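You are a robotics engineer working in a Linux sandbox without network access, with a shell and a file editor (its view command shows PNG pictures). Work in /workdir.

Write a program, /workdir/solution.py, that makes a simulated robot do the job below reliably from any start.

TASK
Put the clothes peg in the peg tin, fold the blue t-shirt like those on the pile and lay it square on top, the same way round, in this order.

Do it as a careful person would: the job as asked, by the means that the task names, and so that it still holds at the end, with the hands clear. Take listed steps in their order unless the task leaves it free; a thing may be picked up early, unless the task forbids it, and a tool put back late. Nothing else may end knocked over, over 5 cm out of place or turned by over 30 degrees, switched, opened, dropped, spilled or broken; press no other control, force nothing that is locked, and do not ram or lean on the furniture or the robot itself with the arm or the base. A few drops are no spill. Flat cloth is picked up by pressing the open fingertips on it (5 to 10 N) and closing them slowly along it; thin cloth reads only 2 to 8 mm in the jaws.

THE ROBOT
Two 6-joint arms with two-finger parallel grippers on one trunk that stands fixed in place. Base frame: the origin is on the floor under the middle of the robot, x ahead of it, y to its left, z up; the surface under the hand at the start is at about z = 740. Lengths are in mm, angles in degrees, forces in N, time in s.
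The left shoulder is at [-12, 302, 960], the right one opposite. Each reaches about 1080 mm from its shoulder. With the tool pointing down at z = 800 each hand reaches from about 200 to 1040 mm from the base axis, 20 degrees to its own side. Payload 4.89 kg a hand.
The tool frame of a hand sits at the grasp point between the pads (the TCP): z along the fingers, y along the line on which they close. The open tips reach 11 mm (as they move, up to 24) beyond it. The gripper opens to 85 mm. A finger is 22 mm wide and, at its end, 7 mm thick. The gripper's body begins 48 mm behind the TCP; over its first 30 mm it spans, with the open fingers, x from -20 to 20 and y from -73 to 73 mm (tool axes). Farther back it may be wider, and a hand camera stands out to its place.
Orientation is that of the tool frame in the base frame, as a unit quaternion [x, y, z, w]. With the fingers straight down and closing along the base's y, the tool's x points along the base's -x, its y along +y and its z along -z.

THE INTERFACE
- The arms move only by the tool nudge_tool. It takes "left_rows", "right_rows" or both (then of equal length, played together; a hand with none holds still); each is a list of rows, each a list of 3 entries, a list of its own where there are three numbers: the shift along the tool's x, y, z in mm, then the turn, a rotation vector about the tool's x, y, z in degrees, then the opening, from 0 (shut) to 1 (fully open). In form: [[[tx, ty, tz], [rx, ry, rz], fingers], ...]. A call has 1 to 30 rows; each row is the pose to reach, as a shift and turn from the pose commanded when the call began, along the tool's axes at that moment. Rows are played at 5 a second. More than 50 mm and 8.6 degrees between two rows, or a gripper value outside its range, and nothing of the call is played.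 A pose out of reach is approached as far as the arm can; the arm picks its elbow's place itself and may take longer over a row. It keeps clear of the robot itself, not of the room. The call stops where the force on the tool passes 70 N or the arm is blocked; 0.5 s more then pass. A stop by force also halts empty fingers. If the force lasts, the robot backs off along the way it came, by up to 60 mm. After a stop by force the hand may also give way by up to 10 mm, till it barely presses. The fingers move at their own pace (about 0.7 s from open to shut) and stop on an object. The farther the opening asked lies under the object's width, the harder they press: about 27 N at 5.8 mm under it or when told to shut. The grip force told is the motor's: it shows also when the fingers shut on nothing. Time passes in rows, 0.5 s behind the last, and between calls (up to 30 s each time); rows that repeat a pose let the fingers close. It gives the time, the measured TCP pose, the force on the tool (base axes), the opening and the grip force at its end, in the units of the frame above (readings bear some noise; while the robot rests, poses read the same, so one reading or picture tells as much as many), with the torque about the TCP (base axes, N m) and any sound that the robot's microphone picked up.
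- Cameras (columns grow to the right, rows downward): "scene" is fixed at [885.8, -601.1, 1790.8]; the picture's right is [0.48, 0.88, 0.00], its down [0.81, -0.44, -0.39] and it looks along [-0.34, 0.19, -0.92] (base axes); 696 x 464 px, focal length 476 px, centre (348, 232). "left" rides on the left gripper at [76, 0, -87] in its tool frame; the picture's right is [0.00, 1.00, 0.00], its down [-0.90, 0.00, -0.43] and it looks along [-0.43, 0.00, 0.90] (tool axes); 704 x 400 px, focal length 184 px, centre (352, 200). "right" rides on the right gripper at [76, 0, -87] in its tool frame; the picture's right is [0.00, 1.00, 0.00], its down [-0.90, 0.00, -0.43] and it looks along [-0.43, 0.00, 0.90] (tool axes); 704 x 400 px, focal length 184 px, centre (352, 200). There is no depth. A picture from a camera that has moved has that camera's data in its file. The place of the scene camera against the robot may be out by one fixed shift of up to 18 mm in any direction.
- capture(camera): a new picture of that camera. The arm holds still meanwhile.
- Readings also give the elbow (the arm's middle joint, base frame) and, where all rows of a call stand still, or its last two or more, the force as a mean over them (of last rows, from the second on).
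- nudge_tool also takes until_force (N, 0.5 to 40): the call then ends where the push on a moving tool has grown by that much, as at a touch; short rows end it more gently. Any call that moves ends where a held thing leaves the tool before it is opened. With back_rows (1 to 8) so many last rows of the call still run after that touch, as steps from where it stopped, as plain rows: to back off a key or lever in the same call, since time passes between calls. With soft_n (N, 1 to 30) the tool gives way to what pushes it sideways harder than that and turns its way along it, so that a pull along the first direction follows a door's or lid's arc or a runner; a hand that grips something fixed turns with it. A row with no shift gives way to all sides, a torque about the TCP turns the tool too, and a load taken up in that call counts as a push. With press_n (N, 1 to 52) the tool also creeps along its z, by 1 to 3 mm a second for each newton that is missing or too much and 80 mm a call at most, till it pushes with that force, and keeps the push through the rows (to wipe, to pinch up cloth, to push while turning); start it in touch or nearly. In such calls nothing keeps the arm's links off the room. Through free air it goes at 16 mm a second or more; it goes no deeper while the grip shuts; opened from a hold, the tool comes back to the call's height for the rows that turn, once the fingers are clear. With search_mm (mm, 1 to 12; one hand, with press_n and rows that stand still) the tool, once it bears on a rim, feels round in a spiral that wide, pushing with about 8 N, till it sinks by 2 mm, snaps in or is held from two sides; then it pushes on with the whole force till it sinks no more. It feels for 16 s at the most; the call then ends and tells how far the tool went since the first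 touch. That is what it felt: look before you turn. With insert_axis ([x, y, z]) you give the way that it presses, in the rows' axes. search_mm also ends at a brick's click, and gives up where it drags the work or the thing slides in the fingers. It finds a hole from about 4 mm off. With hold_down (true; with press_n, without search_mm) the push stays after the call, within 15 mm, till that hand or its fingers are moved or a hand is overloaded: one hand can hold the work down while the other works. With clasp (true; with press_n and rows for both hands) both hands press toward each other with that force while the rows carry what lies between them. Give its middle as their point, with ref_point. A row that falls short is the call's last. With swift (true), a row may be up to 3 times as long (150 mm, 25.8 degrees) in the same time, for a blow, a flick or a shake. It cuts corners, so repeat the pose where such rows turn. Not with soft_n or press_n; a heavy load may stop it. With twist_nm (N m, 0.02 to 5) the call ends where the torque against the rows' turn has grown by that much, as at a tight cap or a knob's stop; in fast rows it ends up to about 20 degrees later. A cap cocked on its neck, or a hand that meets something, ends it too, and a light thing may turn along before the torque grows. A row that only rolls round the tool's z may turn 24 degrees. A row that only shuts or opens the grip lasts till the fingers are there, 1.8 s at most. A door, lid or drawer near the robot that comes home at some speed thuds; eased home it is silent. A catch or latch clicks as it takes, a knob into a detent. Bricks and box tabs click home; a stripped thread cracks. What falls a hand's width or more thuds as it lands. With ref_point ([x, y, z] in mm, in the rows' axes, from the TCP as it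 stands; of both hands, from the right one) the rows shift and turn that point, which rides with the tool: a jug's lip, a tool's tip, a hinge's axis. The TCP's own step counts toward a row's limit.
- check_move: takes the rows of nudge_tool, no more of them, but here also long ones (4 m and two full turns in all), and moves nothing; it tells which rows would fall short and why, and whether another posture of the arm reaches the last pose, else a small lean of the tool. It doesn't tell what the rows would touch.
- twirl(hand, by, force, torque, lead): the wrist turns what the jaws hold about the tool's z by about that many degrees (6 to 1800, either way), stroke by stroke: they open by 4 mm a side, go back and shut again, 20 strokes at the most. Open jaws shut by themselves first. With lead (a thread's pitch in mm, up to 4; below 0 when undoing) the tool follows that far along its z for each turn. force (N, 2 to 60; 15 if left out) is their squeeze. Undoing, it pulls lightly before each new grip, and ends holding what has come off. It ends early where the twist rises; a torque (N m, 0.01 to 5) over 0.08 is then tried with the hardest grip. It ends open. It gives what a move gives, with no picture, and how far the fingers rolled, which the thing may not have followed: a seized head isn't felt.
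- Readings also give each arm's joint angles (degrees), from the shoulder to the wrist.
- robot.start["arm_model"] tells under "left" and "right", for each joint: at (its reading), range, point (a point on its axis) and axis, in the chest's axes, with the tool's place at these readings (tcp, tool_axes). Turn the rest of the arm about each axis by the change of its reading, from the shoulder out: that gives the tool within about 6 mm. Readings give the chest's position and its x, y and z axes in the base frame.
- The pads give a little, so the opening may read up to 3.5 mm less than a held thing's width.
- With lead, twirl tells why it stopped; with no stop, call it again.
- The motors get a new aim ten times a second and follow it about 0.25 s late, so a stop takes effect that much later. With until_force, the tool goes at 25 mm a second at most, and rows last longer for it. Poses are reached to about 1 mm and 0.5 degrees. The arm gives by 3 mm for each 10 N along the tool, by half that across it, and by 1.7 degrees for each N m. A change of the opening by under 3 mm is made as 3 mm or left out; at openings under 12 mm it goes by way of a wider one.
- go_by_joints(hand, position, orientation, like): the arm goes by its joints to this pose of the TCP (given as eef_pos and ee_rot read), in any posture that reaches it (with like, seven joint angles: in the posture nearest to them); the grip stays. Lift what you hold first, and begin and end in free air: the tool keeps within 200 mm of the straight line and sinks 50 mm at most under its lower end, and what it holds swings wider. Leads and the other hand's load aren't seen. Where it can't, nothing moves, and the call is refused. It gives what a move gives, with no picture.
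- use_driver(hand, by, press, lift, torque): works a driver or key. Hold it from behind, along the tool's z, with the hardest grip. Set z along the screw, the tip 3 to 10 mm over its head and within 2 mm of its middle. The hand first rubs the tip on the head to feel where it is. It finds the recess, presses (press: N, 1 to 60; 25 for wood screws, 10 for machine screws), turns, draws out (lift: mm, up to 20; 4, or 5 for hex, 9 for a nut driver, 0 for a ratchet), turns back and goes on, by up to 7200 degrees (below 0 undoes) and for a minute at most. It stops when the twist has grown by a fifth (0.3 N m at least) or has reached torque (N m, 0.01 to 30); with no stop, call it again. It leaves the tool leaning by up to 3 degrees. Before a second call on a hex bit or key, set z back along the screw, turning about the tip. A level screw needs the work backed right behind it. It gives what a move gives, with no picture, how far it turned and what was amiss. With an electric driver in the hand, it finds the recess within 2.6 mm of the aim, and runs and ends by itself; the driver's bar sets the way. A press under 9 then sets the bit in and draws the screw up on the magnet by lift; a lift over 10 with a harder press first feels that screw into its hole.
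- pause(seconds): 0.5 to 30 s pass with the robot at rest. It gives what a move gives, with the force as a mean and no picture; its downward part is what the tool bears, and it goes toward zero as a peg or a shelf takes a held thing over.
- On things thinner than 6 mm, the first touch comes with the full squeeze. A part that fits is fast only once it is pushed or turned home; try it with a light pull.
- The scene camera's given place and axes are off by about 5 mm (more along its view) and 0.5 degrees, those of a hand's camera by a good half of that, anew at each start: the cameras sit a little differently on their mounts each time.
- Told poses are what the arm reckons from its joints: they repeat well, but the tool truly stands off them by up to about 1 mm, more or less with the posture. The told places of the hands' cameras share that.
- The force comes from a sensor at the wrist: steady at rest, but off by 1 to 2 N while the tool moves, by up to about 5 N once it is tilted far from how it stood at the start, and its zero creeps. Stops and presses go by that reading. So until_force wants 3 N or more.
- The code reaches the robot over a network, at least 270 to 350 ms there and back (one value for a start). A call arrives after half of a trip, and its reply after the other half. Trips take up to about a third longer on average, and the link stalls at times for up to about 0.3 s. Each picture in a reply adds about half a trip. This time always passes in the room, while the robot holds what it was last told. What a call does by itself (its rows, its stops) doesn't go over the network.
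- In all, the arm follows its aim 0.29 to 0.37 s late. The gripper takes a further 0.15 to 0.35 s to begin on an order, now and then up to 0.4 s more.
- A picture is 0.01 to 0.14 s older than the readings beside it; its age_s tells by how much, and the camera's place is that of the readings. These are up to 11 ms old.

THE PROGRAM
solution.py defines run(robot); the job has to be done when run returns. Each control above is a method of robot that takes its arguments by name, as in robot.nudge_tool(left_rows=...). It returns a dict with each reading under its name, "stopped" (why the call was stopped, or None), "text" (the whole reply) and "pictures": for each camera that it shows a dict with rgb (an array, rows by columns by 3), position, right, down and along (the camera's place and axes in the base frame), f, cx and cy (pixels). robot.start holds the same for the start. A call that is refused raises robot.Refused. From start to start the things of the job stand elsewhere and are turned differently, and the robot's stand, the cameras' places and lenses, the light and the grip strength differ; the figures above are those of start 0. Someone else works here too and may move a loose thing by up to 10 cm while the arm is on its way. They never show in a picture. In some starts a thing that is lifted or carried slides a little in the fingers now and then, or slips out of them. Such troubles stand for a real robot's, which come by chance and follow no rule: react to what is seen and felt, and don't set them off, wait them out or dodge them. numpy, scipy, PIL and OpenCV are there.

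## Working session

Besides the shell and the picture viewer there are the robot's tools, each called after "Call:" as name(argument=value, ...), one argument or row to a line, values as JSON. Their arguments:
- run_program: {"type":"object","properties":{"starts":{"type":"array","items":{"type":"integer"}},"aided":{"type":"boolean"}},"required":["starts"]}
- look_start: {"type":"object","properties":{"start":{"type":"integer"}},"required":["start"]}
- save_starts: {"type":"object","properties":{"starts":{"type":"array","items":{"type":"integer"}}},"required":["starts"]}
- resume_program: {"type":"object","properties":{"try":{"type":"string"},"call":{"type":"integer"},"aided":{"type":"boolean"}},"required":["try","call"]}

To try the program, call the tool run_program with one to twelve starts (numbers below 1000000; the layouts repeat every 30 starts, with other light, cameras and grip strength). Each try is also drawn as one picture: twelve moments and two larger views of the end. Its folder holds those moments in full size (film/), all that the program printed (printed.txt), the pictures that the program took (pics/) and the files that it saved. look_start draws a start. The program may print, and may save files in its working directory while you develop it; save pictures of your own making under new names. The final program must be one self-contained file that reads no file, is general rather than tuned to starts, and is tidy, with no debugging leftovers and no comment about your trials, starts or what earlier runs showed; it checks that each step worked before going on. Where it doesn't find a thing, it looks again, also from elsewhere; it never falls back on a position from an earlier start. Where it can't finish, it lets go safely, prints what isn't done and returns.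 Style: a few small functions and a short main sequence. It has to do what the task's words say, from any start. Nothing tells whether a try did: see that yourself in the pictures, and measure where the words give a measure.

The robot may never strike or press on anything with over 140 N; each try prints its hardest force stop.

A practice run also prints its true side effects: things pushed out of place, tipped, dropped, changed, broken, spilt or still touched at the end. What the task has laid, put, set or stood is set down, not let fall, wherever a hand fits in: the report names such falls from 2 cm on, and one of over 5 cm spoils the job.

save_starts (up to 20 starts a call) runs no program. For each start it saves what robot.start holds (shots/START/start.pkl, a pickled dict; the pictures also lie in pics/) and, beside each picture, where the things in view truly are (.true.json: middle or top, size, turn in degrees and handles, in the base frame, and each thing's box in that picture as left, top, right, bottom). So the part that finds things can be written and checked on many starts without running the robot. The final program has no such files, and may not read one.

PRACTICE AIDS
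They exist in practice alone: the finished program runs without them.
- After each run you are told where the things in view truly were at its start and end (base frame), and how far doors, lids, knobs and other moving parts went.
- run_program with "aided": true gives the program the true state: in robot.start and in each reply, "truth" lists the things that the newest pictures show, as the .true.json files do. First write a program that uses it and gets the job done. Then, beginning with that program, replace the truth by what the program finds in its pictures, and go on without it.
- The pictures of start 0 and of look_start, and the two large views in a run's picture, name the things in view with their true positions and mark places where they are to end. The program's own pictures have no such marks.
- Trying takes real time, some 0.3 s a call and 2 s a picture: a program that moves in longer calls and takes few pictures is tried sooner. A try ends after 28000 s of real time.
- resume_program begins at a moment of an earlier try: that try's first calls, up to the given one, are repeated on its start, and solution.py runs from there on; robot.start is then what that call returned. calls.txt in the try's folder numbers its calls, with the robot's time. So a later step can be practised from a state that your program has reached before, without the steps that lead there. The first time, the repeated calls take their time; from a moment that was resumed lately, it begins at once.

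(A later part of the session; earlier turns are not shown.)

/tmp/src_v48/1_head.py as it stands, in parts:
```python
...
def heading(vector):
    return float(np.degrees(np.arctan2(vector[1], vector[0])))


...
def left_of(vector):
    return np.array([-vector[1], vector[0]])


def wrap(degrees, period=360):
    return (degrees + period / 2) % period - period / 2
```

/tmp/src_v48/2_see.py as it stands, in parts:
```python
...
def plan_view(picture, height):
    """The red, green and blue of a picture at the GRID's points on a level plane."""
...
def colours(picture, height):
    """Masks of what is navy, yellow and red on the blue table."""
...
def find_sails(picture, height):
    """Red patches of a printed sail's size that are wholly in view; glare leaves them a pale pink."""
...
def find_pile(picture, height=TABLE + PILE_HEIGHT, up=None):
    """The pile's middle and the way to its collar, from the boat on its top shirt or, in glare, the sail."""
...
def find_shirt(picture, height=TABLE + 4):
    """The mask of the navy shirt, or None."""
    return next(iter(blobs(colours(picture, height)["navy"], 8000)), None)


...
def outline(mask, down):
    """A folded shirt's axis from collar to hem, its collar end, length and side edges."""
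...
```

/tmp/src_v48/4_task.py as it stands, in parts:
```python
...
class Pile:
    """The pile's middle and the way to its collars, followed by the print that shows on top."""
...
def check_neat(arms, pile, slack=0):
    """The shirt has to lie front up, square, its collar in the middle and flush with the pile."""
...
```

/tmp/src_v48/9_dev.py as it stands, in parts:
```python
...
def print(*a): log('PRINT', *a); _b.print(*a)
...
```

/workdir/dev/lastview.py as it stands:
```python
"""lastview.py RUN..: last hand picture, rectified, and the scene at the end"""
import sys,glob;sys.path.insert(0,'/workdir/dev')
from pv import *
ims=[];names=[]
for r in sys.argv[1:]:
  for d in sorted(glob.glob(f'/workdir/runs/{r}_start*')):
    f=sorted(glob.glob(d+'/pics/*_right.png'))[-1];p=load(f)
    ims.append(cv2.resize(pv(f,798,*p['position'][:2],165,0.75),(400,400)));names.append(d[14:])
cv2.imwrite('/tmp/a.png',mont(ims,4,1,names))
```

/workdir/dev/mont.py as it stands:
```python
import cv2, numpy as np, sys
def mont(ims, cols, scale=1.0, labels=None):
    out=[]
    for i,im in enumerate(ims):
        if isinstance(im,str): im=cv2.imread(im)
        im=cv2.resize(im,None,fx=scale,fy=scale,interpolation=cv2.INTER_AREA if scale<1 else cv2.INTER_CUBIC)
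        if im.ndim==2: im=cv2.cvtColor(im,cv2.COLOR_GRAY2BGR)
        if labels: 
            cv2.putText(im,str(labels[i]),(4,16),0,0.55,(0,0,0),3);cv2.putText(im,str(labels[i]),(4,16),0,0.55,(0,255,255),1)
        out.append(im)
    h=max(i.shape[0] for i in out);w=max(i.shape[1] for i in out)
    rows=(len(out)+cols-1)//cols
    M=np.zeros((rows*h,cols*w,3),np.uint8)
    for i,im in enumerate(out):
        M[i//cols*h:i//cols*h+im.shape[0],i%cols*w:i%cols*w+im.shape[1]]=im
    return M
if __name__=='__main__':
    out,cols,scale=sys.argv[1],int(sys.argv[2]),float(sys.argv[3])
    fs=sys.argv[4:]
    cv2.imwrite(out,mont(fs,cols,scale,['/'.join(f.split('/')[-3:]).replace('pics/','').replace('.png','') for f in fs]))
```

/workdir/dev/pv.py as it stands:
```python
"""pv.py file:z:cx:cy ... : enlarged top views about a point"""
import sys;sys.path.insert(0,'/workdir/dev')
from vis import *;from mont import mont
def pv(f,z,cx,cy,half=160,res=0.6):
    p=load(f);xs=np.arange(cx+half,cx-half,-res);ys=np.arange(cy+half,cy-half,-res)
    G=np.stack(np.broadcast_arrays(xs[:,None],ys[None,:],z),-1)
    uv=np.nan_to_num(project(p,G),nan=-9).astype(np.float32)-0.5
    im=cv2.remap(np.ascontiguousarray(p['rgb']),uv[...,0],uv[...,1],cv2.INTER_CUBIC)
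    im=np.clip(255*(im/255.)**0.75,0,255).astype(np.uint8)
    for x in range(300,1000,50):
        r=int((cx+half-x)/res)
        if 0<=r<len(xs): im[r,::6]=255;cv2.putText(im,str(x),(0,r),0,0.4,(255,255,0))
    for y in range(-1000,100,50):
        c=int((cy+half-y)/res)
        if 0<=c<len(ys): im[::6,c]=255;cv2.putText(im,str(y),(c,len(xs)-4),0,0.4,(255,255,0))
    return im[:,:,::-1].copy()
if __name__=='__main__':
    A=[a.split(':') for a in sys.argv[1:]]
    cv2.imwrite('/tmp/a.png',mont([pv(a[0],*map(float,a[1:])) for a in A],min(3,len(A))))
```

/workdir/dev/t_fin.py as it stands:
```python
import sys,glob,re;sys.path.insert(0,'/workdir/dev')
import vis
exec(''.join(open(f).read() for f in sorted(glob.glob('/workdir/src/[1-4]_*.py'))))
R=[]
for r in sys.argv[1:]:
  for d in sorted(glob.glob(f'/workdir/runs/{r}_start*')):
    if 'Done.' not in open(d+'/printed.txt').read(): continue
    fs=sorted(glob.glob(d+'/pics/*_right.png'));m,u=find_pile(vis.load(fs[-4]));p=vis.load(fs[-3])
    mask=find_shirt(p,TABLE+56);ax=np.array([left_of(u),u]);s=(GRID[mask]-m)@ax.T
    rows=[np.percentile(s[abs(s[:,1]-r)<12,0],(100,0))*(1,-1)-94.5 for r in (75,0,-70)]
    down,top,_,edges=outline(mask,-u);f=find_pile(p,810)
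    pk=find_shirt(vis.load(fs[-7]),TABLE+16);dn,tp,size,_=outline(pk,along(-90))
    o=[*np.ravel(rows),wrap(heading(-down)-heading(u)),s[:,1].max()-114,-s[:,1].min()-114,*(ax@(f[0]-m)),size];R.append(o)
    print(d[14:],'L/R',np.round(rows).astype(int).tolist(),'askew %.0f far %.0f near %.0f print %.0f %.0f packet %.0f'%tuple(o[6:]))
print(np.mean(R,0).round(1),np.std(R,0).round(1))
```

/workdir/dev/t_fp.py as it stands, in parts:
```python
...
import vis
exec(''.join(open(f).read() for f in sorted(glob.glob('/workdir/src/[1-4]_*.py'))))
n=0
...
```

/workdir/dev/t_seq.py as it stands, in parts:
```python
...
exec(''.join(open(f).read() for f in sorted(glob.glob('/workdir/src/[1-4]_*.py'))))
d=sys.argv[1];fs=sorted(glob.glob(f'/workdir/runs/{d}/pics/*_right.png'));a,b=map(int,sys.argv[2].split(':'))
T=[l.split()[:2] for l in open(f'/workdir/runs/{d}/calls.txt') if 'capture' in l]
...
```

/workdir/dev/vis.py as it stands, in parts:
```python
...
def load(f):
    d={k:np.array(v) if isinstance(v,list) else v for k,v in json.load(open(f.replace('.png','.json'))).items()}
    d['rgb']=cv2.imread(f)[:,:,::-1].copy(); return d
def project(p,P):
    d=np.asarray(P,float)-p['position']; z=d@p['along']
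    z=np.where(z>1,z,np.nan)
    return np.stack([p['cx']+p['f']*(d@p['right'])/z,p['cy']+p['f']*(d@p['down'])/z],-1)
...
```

Call:
run_program(
  starts=[2003,2015,2016,2017,2018,2019,2020,2021,2022,2023,2024,2025],
)

```text
start 2003: the program ran to its end; ended at 796 s after 249 calls; force stops 0; side effects: none; picture: runs/048_start2003/film.png
truly, at the start (base frame, mm): clothes peg middle [548.0, -120.0, 748.0], turned -127.0 degrees; peg tin middle [719.0, -764.0, 765.0], turned -91.0 degrees; blue t-shirt middle [561.0, -371.0, 772.0], its own corners (two of the hem, then the upper outer ends) [[482.0, -375.0, 741.0], [554.0, -367.0, 741.0], [610.0, -469.0, 741.0], [506.0, -294.0, 741.0]], the middle of its top edge [645.0, -394.0, 745.0], 20% lying open; folded t-shirt middle [498.0, -810.0, 771.0], turned -83.0 degrees; folded t-shirt middle [502.0, -804.0, 750.0], turned -84.0 degrees; coffee jug middle [827.0, 200.0, 975.0], turned 0.0 degrees; radio tuning knob middle [949.0, 141.0, 956.0], turned to 0.0 degrees (shut 0.0, open 270.0)
truly, at the end (base frame, mm): clothes peg middle [720.0, -764.0, 752.0], turned 179.0 degrees; peg tin middle [719.0, -764.0, 765.0], turned -91.0 degrees; blue t-shirt middle [488.0, -803.0, 798.0], its own corners (two of the hem, then the upper outer ends) [[562.0, -727.0, 783.0], [586.0, -833.0, 783.0], [522.0, -755.0, 803.0], [482.0, -811.0, 802.0]], the middle of its top edge [596.0, -774.0, 784.0], 25% lying open; folded t-shirt middle [503.0, -804.0, 771.0], turned -81.0 degrees; folded t-shirt middle [511.0, -791.0, 750.0], turned -79.0 degrees; coffee jug middle [827.0, 200.0, 975.0], turned 0.0 degrees; tablet dish middle [690.0, 395.0, 910.0], turned 180.0 degrees
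truly, parts that move: radio tuning knob turns from 0 (shut) to 270 (open) degrees: 0 at the start, 0 to 0 on the way, 0 at the end; radio volume knob turns from 0 (shut) to 270 (open) degrees: 0 at the start, 0 to 0 on the way, 0 at the end
Setback: the peg was missed
Setback: stopped in row 12 (right hand): the held thing left the tool; the commanded pose is now the measured one
Setback: the shirt does not lie neatly on the pile
Done.

start 2015: the program ran to its end; ended at 346 s after 109 calls; force stops 0; side effects: none; picture: runs/048_start2015/film.png
truly, at the start (base frame, mm): clothes peg middle [552.0, -140.0, 748.0], turned -81.0 degrees; peg tin middle [721.0, -800.0, 765.0], turned -85.0 degrees; blue t-shirt middle [561.0, -371.0, 772.0], its own corners (two of the hem, then the upper outer ends) [[482.0, -375.0, 741.0], [554.0, -367.0, 741.0], [610.0, -469.0, 741.0], [506.0, -294.0, 741.0]], the middle of its top edge [645.0, -394.0, 745.0], 20% lying open; folded t-shirt middle [498.0, -812.0, 771.0], turned -93.0 degrees; folded t-shirt middle [500.0, -815.0, 750.0], turned -94.0 degrees
truly, at the end (base frame, mm): clothes peg middle [721.0, -801.0, 752.0], turned -2.0 degrees; peg tin middle [721.0, -800.0, 765.0], turned -85.0 degrees; blue t-shirt middle [495.0, -810.0, 797.0], its own corners (two of the hem, then the upper outer ends) [[588.0, -754.0, 789.0], [581.0, -858.0, 783.0], [550.0, -771.0, 805.0], [511.0, -829.0, 797.0]], the middle of its top edge [607.0, -805.0, 785.0], 27% lying open; folded t-shirt middle [508.0, -804.0, 771.0], turned -91.0 degrees; folded t-shirt middle [511.0, -804.0, 750.0], turned -91.0 degrees; coffee jug middle [827.0, 200.0, 975.0], turned 0.0 degrees; tablet dish middle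 [690.0, 395.0, 910.0], turned 180.0 degrees
truly, parts that move: radio tuning knob turns from 0 (shut) to 270 (open) degrees: 0 at the start, 0 to 0 on the way, 0 at the end; radio volume knob turns from 0 (shut) to 270 (open) degrees: 0 at the start, 0 to 0 on the way, 0 at the end
Done.

start 2016: the program ran to its end; ended at 474 s after 145 calls; force stops 0; side effects: none; picture: runs/048_start2016/film.png
truly, at the start (base frame, mm): clothes peg middle [517.0, -84.0, 748.0], turned -64.0 degrees; peg tin middle [717.0, -786.0, 765.0], turned -98.0 degrees; blue t-shirt middle [557.0, -367.0, 774.0], its own corners (two of the hem, then the upper outer ends) [[565.0, -323.0, 741.0], [585.0, -374.0, 742.0], [567.0, -483.0, 741.0], [500.0, -327.0, 741.0]], the middle of its top edge [557.0, -397.0, 796.0], 18% lying open; folded t-shirt middle [502.0, -806.0, 771.0], turned -95.0 degrees; folded t-shirt middle [504.0, -810.0, 750.0], turned -96.0 degrees
truly, at the end (base frame, mm): clothes peg middle [719.0, -785.0, 752.0], turned 0.0 degrees; peg tin middle [717.0, -786.0, 765.0], turned -98.0 degrees; blue t-shirt middle [499.0, -798.0, 797.0], its own corners (two of the hem, then the upper outer ends) [[577.0, -730.0, 786.0], [580.0, -862.0, 785.0], [551.0, -746.0, 806.0], [511.0, -815.0, 788.0]], the middle of its top edge [619.0, -789.0, 782.0], 28% lying open; folded t-shirt middle [505.0, -802.0, 771.0], turned -96.0 degrees; folded t-shirt middle [508.0, -807.0, 750.0], turned -96.0 degrees; coffee jug middle [827.0, 200.0, 975.0], turned 0.0 degrees; tablet dish middle [690.0, 395.0, 910.0], turned 180.0 degrees
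truly, parts that move: radio tuning knob turns from 0 (shut) to 270 (open) degrees: 0 at the start, 0 to 0 on the way, 0 at the end; radio volume knob turns from 0 (shut) to 270 (open) degrees: 0 at the start, 0 to 0 on the way, 0 at the end
Setback: the first side is not folded straight
Done.

start 2017: the program ran to its end; ended at 497 s after 150 calls; force stops 0; side effects: none; picture: runs/048_start2017/film.png
truly, at the start (base frame, mm): clothes peg middle [528.0, -119.0, 748.0], turned -97.0 degrees; peg tin middle [718.0, -787.0, 765.0], turned -105.0 degrees; blue t-shirt middle [561.0, -371.0, 772.0], its own corners (two of the hem, then the upper outer ends) [[482.0, -375.0, 741.0], [554.0, -367.0, 741.0], [610.0, -469.0, 741.0], [506.0, -294.0, 741.0]], the middle of its top edge [645.0, -394.0, 745.0], 20% lying open; folded t-shirt middle [498.0, -811.0, 771.0], turned -88.0 degrees; folded t-shirt middle [502.0, -810.0, 750.0], turned -89.0 degrees; coffee jug middle [827.0, 200.0, 975.0], turned 0.0 degrees
truly, at the end (base frame, mm): clothes peg middle [719.0, -789.0, 752.0], turned -178.0 degrees; peg tin middle [718.0, -787.0, 765.0], turned -105.0 degrees; blue t-shirt middle [485.0, -813.0, 795.0], its own corners (two of the hem, then the upper outer ends) [[585.0, -774.0, 787.0], [592.0, -854.0, 787.0], [511.0, -763.0, 795.0], [508.0, -863.0, 791.0]], the middle of its top edge [597.0, -809.0, 784.0], 25% lying open; folded t-shirt middle [501.0, -807.0, 771.0], turned -86.0 degrees; folded t-shirt middle [506.0, -800.0, 750.0], turned -86.0 degrees; coffee jug middle [827.0, 200.0, 975.0], turned 0.0 degrees; tablet dish middle [690.0, 395.0, 910.0], turned 180.0 degrees
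truly, parts that move: radio tuning knob turns from 0 (shut) to 270 (open) degrees: 0 at the start, 0 to 0 on the way, 0 at the end; radio volume knob turns from 0 (shut) to 270 (open) degrees: 0 at the start, 0 to 0 on the way, 0 at the end
Done.

start 2018: the program ran to its end; ended at 340 s after 107 calls; force stops 0; side effects: none; picture: runs/048_start2018/film.png
truly, at the start (base frame, mm): clothes peg middle [549.0, -53.0, 748.0], turned -94.0 degrees; peg tin middle [714.0, -788.0, 765.0], turned -82.0 degrees; blue t-shirt middle [561.0, -371.0, 772.0], its own corners (two of the hem, then the upper outer ends) [[482.0, -375.0, 741.0], [554.0, -367.0, 741.0], [610.0, -469.0, 741.0], [506.0, -294.0, 741.0]], the middle of its top edge [645.0, -394.0, 745.0], 20% lying open; folded t-shirt middle [498.0, -801.0, 771.0], turned -93.0 degrees; folded t-shirt middle [500.0, -803.0, 750.0], turned -94.0 degrees; coffee jug middle [827.0, 200.0, 975.0], turned 0.0 degrees
truly, at the end (base frame, mm): clothes peg middle [713.0, -787.0, 752.0], turned 179.0 degrees; peg tin middle [714.0, -788.0, 765.0], turned -82.0 degrees; blue t-shirt middle [494.0, -794.0, 795.0], its own corners (two of the hem, then the upper outer ends) [[583.0, -725.0, 783.0], [564.0, -846.0, 784.0], [556.0, -749.0, 805.0], [532.0, -824.0, 795.0]], the middle of its top edge [614.0, -798.0, 779.0], 28% lying open; folded t-shirt middle [498.0, -795.0, 771.0], turned -92.0 degrees; folded t-shirt middle [503.0, -795.0, 750.0], turned -92.0 degrees; coffee jug middle [827.0, 200.0, 975.0], turned 0.0 degrees; tablet dish middle [690.0, 395.0, 910.0], turned 180.0 degrees
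truly, parts that move: radio tuning knob turns from 0 (shut) to 270 (open) degrees: 0 at the start, 0 to 0 on the way, 0 at the end; radio volume knob turns from 0 (shut) to 270 (open) degrees: 0 at the start, 0 to 0 on the way, 0 at the end
Done.

start 2019: the program ran to its end; ended at 523 s after 151 calls; force stops 0; side effects: none; picture: runs/048_start2019/film.png
truly, at the start (base frame, mm): clothes peg middle [538.0, -91.0, 748.0], turned -68.0 degrees; peg tin middle [702.0, -794.0, 765.0], turned -86.0 degrees; blue t-shirt middle [561.0, -371.0, 772.0], its own corners (two of the hem, then the upper outer ends) [[482.0, -375.0, 741.0], [554.0, -367.0, 741.0], [610.0, -469.0, 741.0], [506.0, -294.0, 741.0]], the middle of its top edge [645.0, -394.0, 745.0], 20% lying open; folded t-shirt middle [485.0, -788.0, 771.0], turned -90.0 degrees; folded t-shirt middle [487.0, -787.0, 750.0], turned -91.0 degrees
truly, at the end (base frame, mm): clothes peg middle [703.0, -795.0, 752.0], turned -2.0 degrees; peg tin middle [702.0, -794.0, 765.0], turned -86.0 degrees; blue t-shirt middle [479.0, -776.0, 796.0], its own corners (two of the hem, then the upper outer ends) [[566.0, -673.0, 780.0], [574.0, -825.0, 786.0], [512.0, -725.0, 805.0], [519.0, -697.0, 796.0]], the middle of its top edge [585.0, -753.0, 783.0], 27% lying open; folded t-shirt middle [495.0, -783.0, 771.0], turned -88.0 degrees; folded t-shirt middle [498.0, -777.0, 750.0], turned -87.0 degrees; coffee jug middle [827.0, 200.0, 975.0], turned 0.0 degrees; tablet dish middle [690.0, 395.0, 910.0], turned 180.0 degrees
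truly, parts that move: radio tuning knob turns from 0 (shut) to 270 (open) degrees: 0 at the start, 0 to 0 on the way, 0 at the end; radio volume knob turns from 0 (shut) to 270 (open) degrees: 0 at the start, 0 to 0 on the way, 0 at the end
Done.

start 2020: the program ran to its end; ended at 346 s after 108 calls; force stops 0; side effects: none; picture: runs/048_start2020/film.png
truly, at the start (base frame, mm): clothes peg middle [549.0, -59.0, 748.0], turned -88.0 degrees; peg tin middle [713.0, -731.0, 765.0], turned -85.0 degrees; blue t-shirt middle [555.0, -389.0, 772.0], its own corners (two of the hem, then the upper outer ends) [[634.0, -385.0, 741.0], [562.0, -393.0, 741.0], [506.0, -291.0, 741.0], [610.0, -466.0, 741.0]], the middle of its top edge [471.0, -366.0, 745.0], 21% lying open; folded t-shirt middle [500.0, -795.0, 771.0], turned -87.0 degrees; folded t-shirt middle [505.0, -792.0, 750.0], turned -88.0 degrees; coffee jug middle [827.0, 200.0, 975.0], turned 0.0 degrees
truly, at the end (base frame, mm): clothes peg middle [712.0, -737.0, 752.0], turned -2.0 degrees; peg tin middle [713.0, -731.0, 765.0], turned -85.0 degrees; blue t-shirt middle [524.0, -808.0, 794.0], its own corners (two of the hem, then the upper outer ends) [[600.0, -750.0, 787.0], [622.0, -863.0, 781.0], [586.0, -760.0, 803.0], [543.0, -830.0, 791.0]], the middle of its top edge [636.0, -788.0, 770.0], 29% lying open; folded t-shirt middle [515.0, -794.0, 771.0], turned -85.0 degrees; folded t-shirt middle [520.0, -789.0, 750.0], turned -85.0 degrees; coffee jug middle [827.0, 200.0, 975.0], turned 0.0 degrees; tablet dish middle [690.0, 395.0, 910.0], turned 180.0 degrees
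truly, parts that move: radio tuning knob turns from 0 (shut) to 270 (open) degrees: 0 at the start, 0 to 0 on the way, 0 at the end; radio volume knob turns from 0 (shut) to 270 (open) degrees: 0 at the start, 0 to 0 on the way, 0 at the end
Done.

start 2021: the program ran to its end; ended at 420 s after 130 calls; force stops 0; side effects: none; picture: runs/048_start2021/film.png
truly, at the start (base frame, mm): clothes peg middle [539.0, -86.0, 748.0], turned -108.0 degrees; peg tin middle [707.0, -812.0, 765.0], turned -81.0 degrees; blue t-shirt middle [561.0, -371.0, 772.0], its own corners (two of the hem, then the upper outer ends) [[482.0, -375.0, 741.0], [554.0, -367.0, 741.0], [610.0, -469.0, 741.0], [506.0, -294.0, 741.0]], the middle of its top edge [645.0, -394.0, 745.0], 20% lying open; folded t-shirt middle [493.0, -788.0, 771.0], turned -94.0 degrees; folded t-shirt middle [495.0, -791.0, 750.0], turned -96.0 degrees
truly, at the end (base frame, mm): clothes peg middle [706.0, -814.0, 752.0], turned 180.0 degrees; peg tin middle [707.0, -812.0, 765.0], turned -81.0 degrees; blue t-shirt middle [493.0, -785.0, 794.0], its own corners (two of the hem, then the upper outer ends) [[578.0, -736.0, 785.0], [574.0, -828.0, 783.0], [561.0, -746.0, 797.0], [528.0, -829.0, 793.0]], the middle of its top edge [611.0, -795.0, 781.0], 28% lying open; folded t-shirt middle [496.0, -781.0, 771.0], turned -95.0 degrees; folded t-shirt middle [498.0, -786.0, 750.0], turned -95.0 degrees; coffee jug middle [827.0, 200.0, 975.0], turned 0.0 degrees; tablet dish middle [690.0, 395.0, 910.0], turned 180.0 degrees
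truly, parts that move: radio tuning knob turns from 0 (shut) to 270 (open) degrees: 0 at the start, 0 to 0 on the way, 0 at the end; radio volume knob turns from 0 (shut) to 270 (open) degrees: 0 at the start, 0 to 0 on the way, 0 at the end
Setback: the cloth slipped from the right hand
Done.

start 2022: the program ran to its end; ended at 1975 s after 591 calls; force stops 0; side effects: none; picture: runs/048_start2022/film.png
truly, at the start (base frame, mm): clothes peg middle [530.0, -91.0, 748.0], turned -84.0 degrees; peg tin middle [719.0, -793.0, 765.0], turned -106.0 degrees; blue t-shirt middle [557.0, -367.0, 774.0], its own corners (two of the hem, then the upper outer ends) [[565.0, -323.0, 741.0], [585.0, -374.0, 742.0], [568.0, -483.0, 741.0], [500.0, -327.0, 741.0]], the middle of its top edge [557.0, -396.0, 796.0], 18% lying open; folded t-shirt middle [496.0, -818.0, 771.0], turned -85.0 degrees; folded t-shirt middle [501.0, -814.0, 750.0], turned -86.0 degrees
truly, at the end (base frame, mm): clothes peg middle [719.0, -793.0, 752.0], turned 0.0 degrees; peg tin middle [719.0, -793.0, 765.0], turned -106.0 degrees; blue t-shirt middle [490.0, -824.0, 796.0], its own corners (two of the hem, then the upper outer ends) [[567.0, -759.0, 786.0], [590.0, -876.0, 785.0], [546.0, -776.0, 802.0], [520.0, -850.0, 790.0]], the middle of its top edge [605.0, -812.0, 783.0], 27% lying open; folded t-shirt middle [501.0, -818.0, 771.0], turned -83.0 degrees; folded t-shirt middle [519.0, -802.0, 750.0], turned -80.0 degrees; coffee jug middle [827.0, 200.0, 975.0], turned 0.0 degrees; tablet dish middle [690.0, 395.0, 910.0], turned 180.0 degrees
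truly, parts that move: radio tuning knob turns from 0 (shut) to 270 (open) degrees: 0 at the start, 0 to 0 on the way, 0 at the end; radio volume knob turns from 0 (shut) to 270 (open) degrees: 0 at the start, 0 to 0 on the way, 0 at the end
Setback: stopped in row 20 (right hand): the held thing left the tool; the commanded pose is now the measured one
Setback: stopped in row 9 (right hand): the held thing left the tool; the commanded pose is now the measured one
Setback: the shirt does not lie neatly on the pile
Setback: the shirt does not lie neatly on the pile
Setback: the first side is not folded straight
Done.

start 2023: the program ran to its end; ended at 300 s after 98 calls; force stops 0; side effects: none; picture: runs/048_start2023/film.png
truly, at the start (base frame, mm): clothes peg middle [526.0, -74.0, 748.0], turned -64.0 degrees; peg tin middle [718.0, -757.0, 765.0], turned -97.0 degrees; blue t-shirt middle [557.0, -367.0, 774.0], its own corners (two of the hem, then the upper outer ends) [[565.0, -323.0, 741.0], [585.0, -374.0, 742.0], [568.0, -483.0, 741.0], [500.0, -327.0, 741.0]], the middle of its top edge [557.0, -396.0, 796.0], 18% lying open; folded t-shirt middle [509.0, -836.0, 771.0], turned -89.0 degrees; coffee jug middle [827.0, 200.0, 975.0], turned 0.0 degrees; folded t-shirt middle [512.0, -835.0, 750.0], turned -90.0 degrees
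truly, at the end (base frame, mm): clothes peg middle [719.0, -758.0, 752.0], turned 1.0 degrees; peg tin middle [718.0, -757.0, 765.0], turned -97.0 degrees; blue t-shirt middle [512.0, -824.0, 797.0], its own corners (two of the hem, then the upper outer ends) [[580.0, -772.0, 793.0], [596.0, -840.0, 783.0], [564.0, -769.0, 812.0], [565.0, -811.0, 800.0]], the middle of its top edge [627.0, -805.0, 783.0], 28% lying open; folded t-shirt middle [518.0, -827.0, 771.0], turned -85.0 degrees; folded t-shirt middle [523.0, -818.0, 750.0], turned -85.0 degrees; coffee jug middle [827.0, 200.0, 975.0], turned 0.0 degrees; tablet dish middle [690.0, 395.0, 910.0], turned 180.0 degrees
truly, parts that move: radio tuning knob turns from 0 (shut) to 270 (open) degrees: 0 at the start, 0 to 0 on the way, 0 at the end; radio volume knob turns from 0 (shut) to 270 (open) degrees: 0 at the start, 0 to 0 on the way, 0 at the end
Done.

start 2024: the program ran to its end; ended at 503 s after 163 calls; force stops 0; side effects: none; picture: runs/048_start2024/film.png
truly, at the start (base frame, mm): clothes peg middle [551.0, -54.0, 748.0], turned -80.0 degrees; peg tin middle [712.0, -771.0, 765.0], turned -96.0 degrees; blue t-shirt middle [559.0, -393.0, 774.0], its own corners (two of the hem, then the upper outer ends) [[551.0, -437.0, 741.0], [531.0, -386.0, 742.0], [548.0, -277.0, 741.0], [616.0, -433.0, 741.0]], the middle of its top edge [559.0, -364.0, 796.0], 18% lying open; folded t-shirt middle [488.0, -800.0, 771.0], turned -93.0 degrees; folded t-shirt middle [490.0, -802.0, 750.0], turned -94.0 degrees
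truly, at the end (base frame, mm): clothes peg middle [711.0, -771.0, 752.0], turned 0.0 degrees; peg tin middle [712.0, -771.0, 765.0], turned -96.0 degrees; blue t-shirt middle [478.0, -790.0, 798.0], its own corners (two of the hem, then the upper outer ends) [[577.0, -744.0, 787.0], [564.0, -845.0, 783.0], [522.0, -722.0, 810.0], [490.0, -819.0, 793.0]], the middle of its top edge [589.0, -779.0, 785.0], 25% lying open; folded t-shirt middle [491.0, -796.0, 771.0], turned -91.0 degrees; folded t-shirt middle [496.0, -792.0, 750.0], turned -90.0 degrees; coffee jug middle [827.0, 200.0, 975.0], turned 0.0 degrees; tablet dish middle [690.0, 395.0, 910.0], turned 180.0 degrees
truly, parts that move: radio tuning knob turns from 0 (shut) to 270 (open) degrees: 0 at the start, 0 to 0 on the way, 0 at the end; radio volume knob turns from 0 (shut) to 270 (open) degrees: 0 at the start, 0 to 0 on the way, 0 at the end
Setback: the peg was missed
Done.

start 2025: the program ran to its end; ended at 334 s after 107 calls; force stops 0; side effects: none; picture: runs/048_start2025/film.png
truly, at the start (base frame, mm): clothes peg middle [556.0, -124.0, 748.0], turned -99.0 degrees; peg tin middle [721.0, -758.0, 765.0], turned -93.0 degrees; blue t-shirt middle [561.0, -371.0, 772.0], its own corners (two of the hem, then the upper outer ends) [[482.0, -375.0, 741.0], [554.0, -367.0, 741.0], [610.0, -469.0, 741.0], [506.0, -294.0, 741.0]], the middle of its top edge [645.0, -394.0, 745.0], 20% lying open; folded t-shirt middle [502.0, -775.0, 771.0], turned -93.0 degrees; folded t-shirt middle [504.0, -777.0, 750.0], turned -94.0 degrees; coffee jug middle [827.0, 200.0, 975.0], turned 0.0 degrees
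truly, at the end (base frame, mm): clothes peg middle [717.0, -759.0, 752.0], turned -179.0 degrees; peg tin middle [721.0, -758.0, 765.0], turned -93.0 degrees; blue t-shirt middle [494.0, -768.0, 796.0], its own corners (two of the hem, then the upper outer ends) [[591.0, -731.0, 793.0], [576.0, -814.0, 785.0], [545.0, -720.0, 806.0], [517.0, -792.0, 800.0]], the middle of its top edge [607.0, -774.0, 783.0], 26% lying open; folded t-shirt middle [503.0, -771.0, 771.0], turned -96.0 degrees; folded t-shirt middle [504.0, -776.0, 750.0], turned -96.0 degrees; coffee jug middle [827.0, 200.0, 975.0], turned 0.0 degrees; tablet dish middle [690.0, 395.0, 910.0], turned 180.0 degrees
truly, parts that move: radio tuning knob turns from 0 (shut) to 270 (open) degrees: 0 at the start, 0 to 0 on the way, 0 at the end; radio volume knob turns from 0 (shut) to 270 (open) degrees: 0 at the start, 0 to 0 on the way, 0 at the end
Done.
```

```bash
cd /workdir; python dev/t_fin.py 048; python dev/lastview.py 048
```

```text
048_start2003 L/R [[-7, -13], [-7, -9], [-11, -14]] askew 0 far -8 near 11 print -330 122 packet 208
048_start2015 L/R [[-14, 11], [-14, 8], [-17, 2]] askew -1 far -13 near 3 print -22 14 packet 205
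048_start2016 L/R [[-1, 1], [-2, 2], [-9, -7]] askew -1 far 3 near 5 print -12 29 packet 216
048_start2017 L/R [[-18, 6], [-14, 4], [-13, -6]] askew -4 far -11 near 3 print -13 3 packet 219
048_start2018 L/R [[-7, 4], [-10, 1], [-12, -7]] askew -1 far 9 near 3 print -21 25 packet 207
048_start2019 L/R [[7, -4], [6, -6], [-2, -12]] askew -0 far -10 near 12 print -7 11 packet 226
048_start2020 L/R [[-9, 19], [-12, 14], [-17, 9]] askew -0 far 9 near -9 print -21 33 packet 210
048_start2021 L/R [[-7, 8], [-11, 4], [-14, -2]] askew -1 far 3 near 1 print -18 28 packet 207
048_start2022 L/R [[-4, 11], [-7, 6], [-15, 1]] askew -0 far -5 near 6 print -23 16 packet 213
048_start2023 L/R [[3, -2], [-4, -6], [-9, -10]] askew -0 far 4 near 1 print -12 31 packet 210
048_start2024 L/R [[-3, -14], [-2, -13], [-8, -10]] askew 2 far -9 near -0 print -5 7 packet 216
048_start2025 L/R [[1, -9], [-4, -10], [-12, -14]] askew 1 far -9 near 3 print -10 17 packet 213
[ -5.    1.5  -6.8  -0.5 -11.8  -5.8  -0.4  -3.1   3.2 -41.1  28.  212.4] [ 6.7  9.9  5.7  7.9  4.1  6.8  1.4  7.7  5.  87.4 29.9  5.8]
```

View /tmp/a.png

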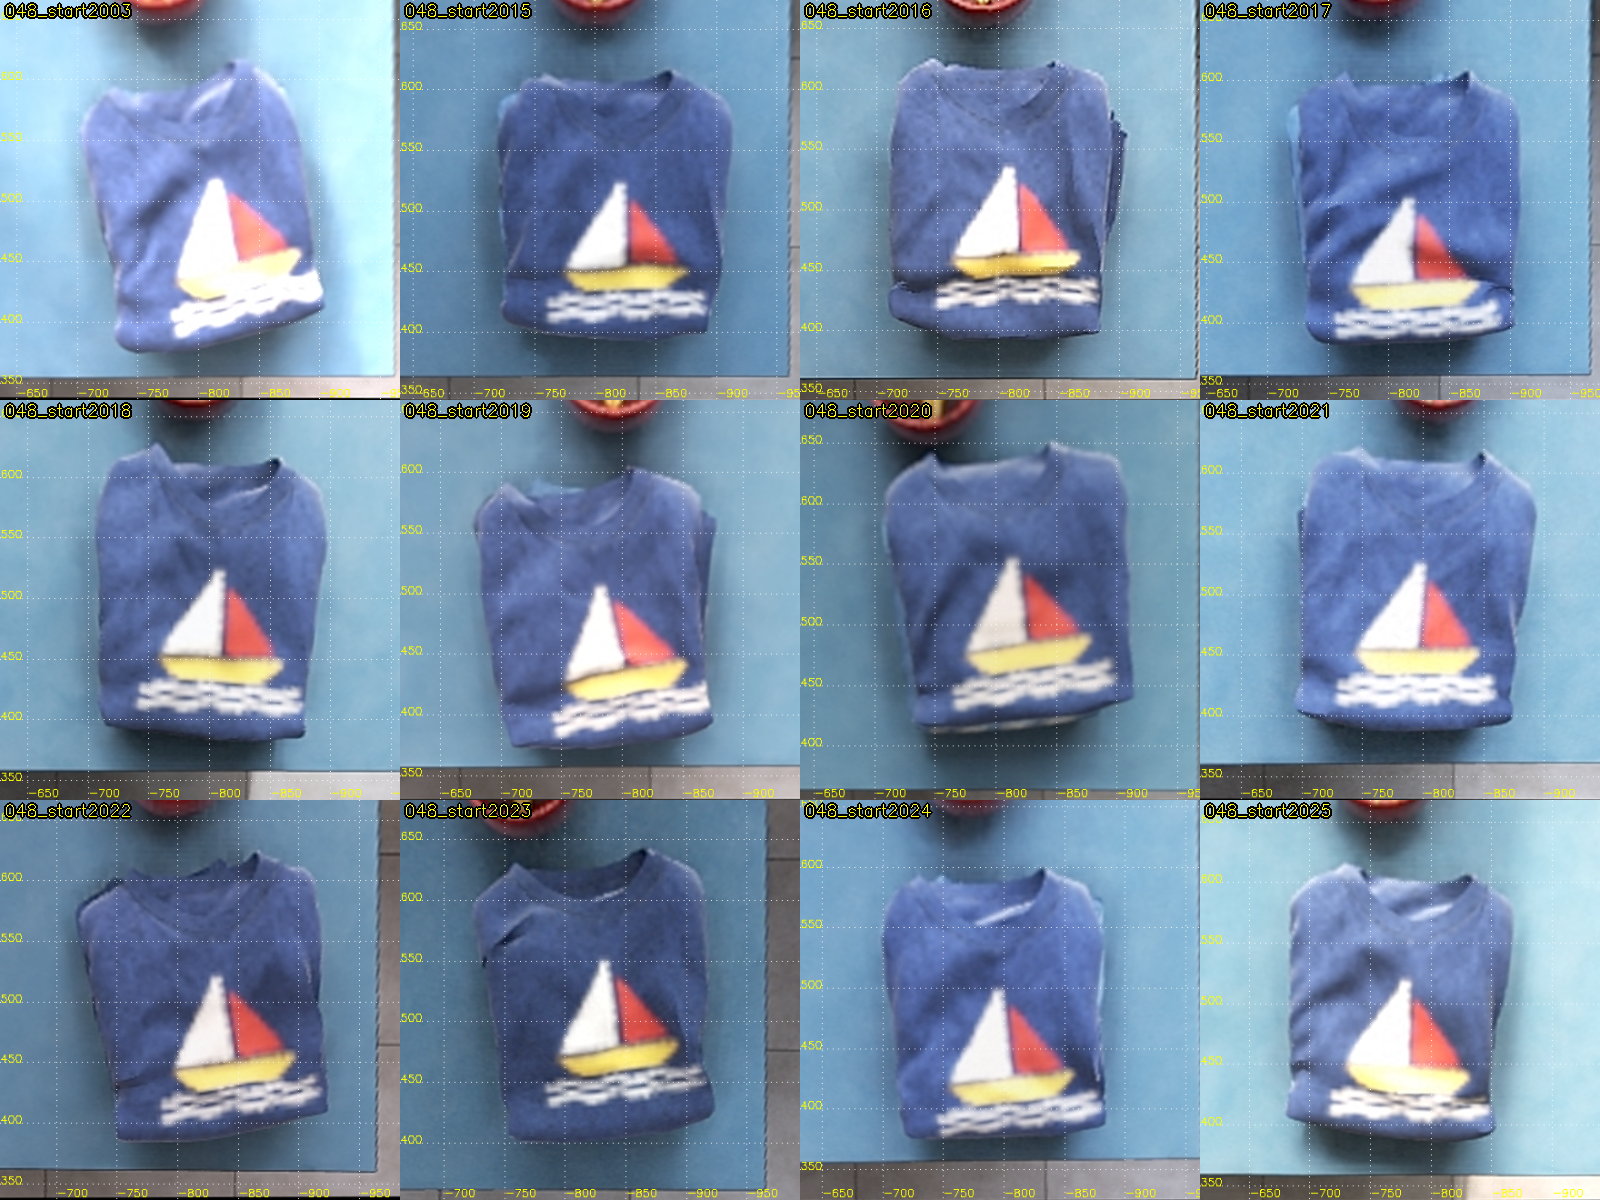

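```bash
cd /workdir; python - <<'E'
import sys,glob,json;sys.path.insert(0,'/workdir/dev')
from pv import *
import vis
exec(''.join(open(f).read() for f in sorted(glob.glob('/workdir/src/[1-4]_*.py'))))
def report(*a): print(*[np.round(x).astype(int).tolist() for x in a[1:]],end=' ')
class A:
    def move(s,*a,**k): pass
    def look(s): return s.p
fs=sorted(glob.glob('runs/048_start2003/pics/*_right.png'));p=load(fs[-3])
print(find_sails(p,810),find_pile(p,810),find_pile(p,782))
im=plan_view(p,810).transpose(1,2,0)[::-1,::-1,::-1].astype(np.uint8).copy()
cv2.drawContours(im,cv2.findContours(np.uint8(colours(p,810)['red'][::-1,::-1]),1,2)[0],-1,(0,255,0),1)
ims=[im[:, 190:]];names=['fp']
for d in ('048_start2003','048_start2022','047_start2014'):
    fs=sorted(glob.glob(f'runs/{d}/pics/*_right.png'))
    for i,f in enumerate(fs[:-3]):
        q=json.load(open(f[:-3]+'json'))['position']
        if abs(q[2]-1207)<6 and -500<q[1]<-250:
            a=A();a.p=load(f);pl=Pile(a);pl.middle,pl.up=find_pile(load(fs[i-1]));print(d,f[-13:],end=' ')
            try: check_neat(a,pl);print('ok')
            except Setback as e: print(e)
            ims.append(cv2.resize(pv(f,795,q[0]+10,q[1],160,1),(350,350)));names.append(d[4:]+f[-14:-10])
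cv2.imwrite('/tmp/a.png',mont(ims,5,1,names))
E
```

```text
[array([ 454.08115942, -386.30724638]), array([ 454.15384615, -384.31794872]), array([ 710.04188482, -688.08376963])] (array([ 662.25010891, -648.32265602]), array([-0.41469324,  0.90996127])) (array([ 675.52100904, -670.18910732]), array([-0.41469324,  0.90996127]))
048_start2003 170_right.png [14, -8, -1, 5] [189, 191, 182, 177, 173, 166] 4 2 26 0 [-13, 14] the shirt does not lie neatly on the pile
048_start2022 293_right.png [14, 15, 14, 1] [205, 209, 209, 204, 208, 212, 206] 5 1 28 5 [-33, 34] the shirt does not lie neatly on the pile
048_start2022 474_right.png [3, 12, 11, -1] [192, 202, 202, 199, 192, 184, 186] 8 0 30 -2 [-32, 26] the shirt does not lie neatly on the pile
047_start2014 177_right.png [-14, 28, 10, -5] [194, 202, 198, 192, 190, 188] 9 -4 28 -3 [-50, 30] the shirt does not lie neatly on the pile
```

View /tmp/a.png

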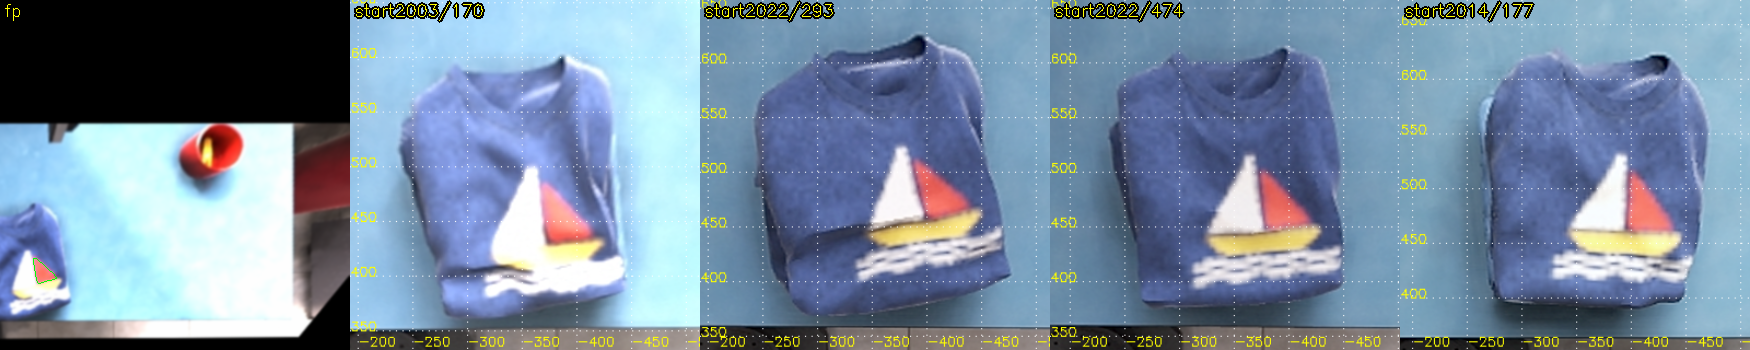

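```bash
cd /workdir; ls runs/048_start2019; cat > dev/t_col.py <<'E'
import sys,glob,re;sys.path.insert(0,'/workdir/dev')
import vis
from mont import mont
exec(''.join(open(f).read() for f in sorted(glob.glob('/workdir/src/[1-4]_*.py'))))
N={'042_start2001':(604,-756,483,-777),'042_start2002':(629,-822,512,-823),'047_start2004':(624,-813,512,-825),'047_start2005':(605,-840,490,-830),'047_start2006':(625,-822,500,-824),'047_start2007':(601,-766,481,-776),'047_start2008':(605,-765,483,-772),'047_start2009':(579,-763,471,-768),'047_start2010':(607,-796,490,-788),'047_start2011':(600,-774,487,-774),'047_start2012':(637,-787,520,-784),'047_start2013':(625,-825,511,-843),'047_start2014':(625,-797,505,-788),
'048_start2003':(596,-774,488,-803),'048_start2015':(607,-805,495,-810),'048_start2016':(619,-789,499,-798),'048_start2017':(597,-809,485,-813),'048_start2018':(614,-798,494,-794),'048_start2019':(585,-753,479,-776),'048_start2020':(636,-788,524,-808),'048_start2021':(611,-795,493,-785),'048_start2022':(605,-812,490,-824),'048_start2023':(627,-805,512,-824),'048_start2024':(589,-779,478,-790),'048_start2025':(607,-774,494,-768)}
R=[]
for d,n in N.items():
    fs=sorted(glob.glob(f'/workdir/runs/{d}/pics/*_right.png'));m,u=find_pile(vis.load(fs[-4]));p=vis.load(fs[-3])
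    mask=find_shirt(p,796);front=find_pile(p,810,u);down,top,_,edges=outline(mask,-u);aside=(front[0]+90*front[1]-top)@left_of(down)
    mid=(front[0]-top)@left_of(down);turn=wrap(heading(front[1])-heading(-down))
    p=vis.load(fs[-1]);down,top,_,edges=outline(find_shirt(p,796),-u)
    R.append((aside,mid,turn,(np.array(n[:2])-top)@left_of(down),(np.array(n[:2])-n[2:])@left_of(down)));print(d,np.round(R[-1]))
R=np.array(R);print(R.mean(0).round(1),R.std(0).round(1));print(np.corrcoef(R.T).round(2))
A=np.c_[R[:,1:3],np.ones(len(R))];c=np.linalg.lstsq(A,R[:,3],rcond=None)[0];print(c,(A@c-R[:,3]).std())
E
python dev/t_col.py
```

```text
calls.txt
film
film.png
pics
printed.txt
solution.py
042_start2001 [18. 18. -0. -1.  2.]
042_start2002 [16. 18.  1. -9. -5.]
047_start2004 [ 12.  16.   3. -15. -11.]
047_start2005 [ 9.  7. -1.  2.  4.]
047_start2006 [  9.  11.   1. -10.  -5.]
047_start2007 [11. 15.  2. -4. -3.]
047_start2008 [ 8. 13.  3.  6. -2.]
047_start2009 [ 7. 12.  3.  3.  4.]
047_start2010 [14. 14.  0.  3. 10.]
047_start2011 [10. 15.  3.  4.  3.]
047_start2012 [12. 11. -1.  6.  7.]
047_start2013 [ 5.  5.  0. -3.  0.]
047_start2014 [12. 11. -1.  2.  7.]
048_start2003 [ 15.  18.   2. -10.  -9.]
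048_start2015 [  9.  12.   2. -12.  -8.]
048_start2016 [  1.  10.   6. -25. -21.]
048_start2017 [ 2.  4.  1. -6. -2.]
048_start2018 [18. 16. -1. -5. -2.]
048_start2019 [ -1.  12.   8. -22. -19.]
048_start2020 [  5.   7.   2. -15.  -8.]
048_start2021 [ 9. 10.  1. -4.  1.]
048_start2022 [14. 15.  1. -1.  2.]
048_start2023 [ 11.  14.   2. -13. -11.]
048_start2024 [ 5.  9.  3. -7. -4.]
048_start2025 [11. 13.  1. -5. -3.]
[ 9.7 12.2  1.6 -5.7 -2.9] [4.8 3.8 2.1 8.1 7.3]
[[ 1.    0.74 -0.63  0.42  0.46]
 [ 0.74  1.    0.05  0.01 -0.05]
 [-0.63  0.05  1.   -0.61 -0.74]
 [ 0.42  0.01 -0.61  1.    0.94]
 [ 0.46 -0.05 -0.74  0.94  1.  ]]
[ 0.10103055 -2.41508798 -3.09476659] 6.406143552204602
```

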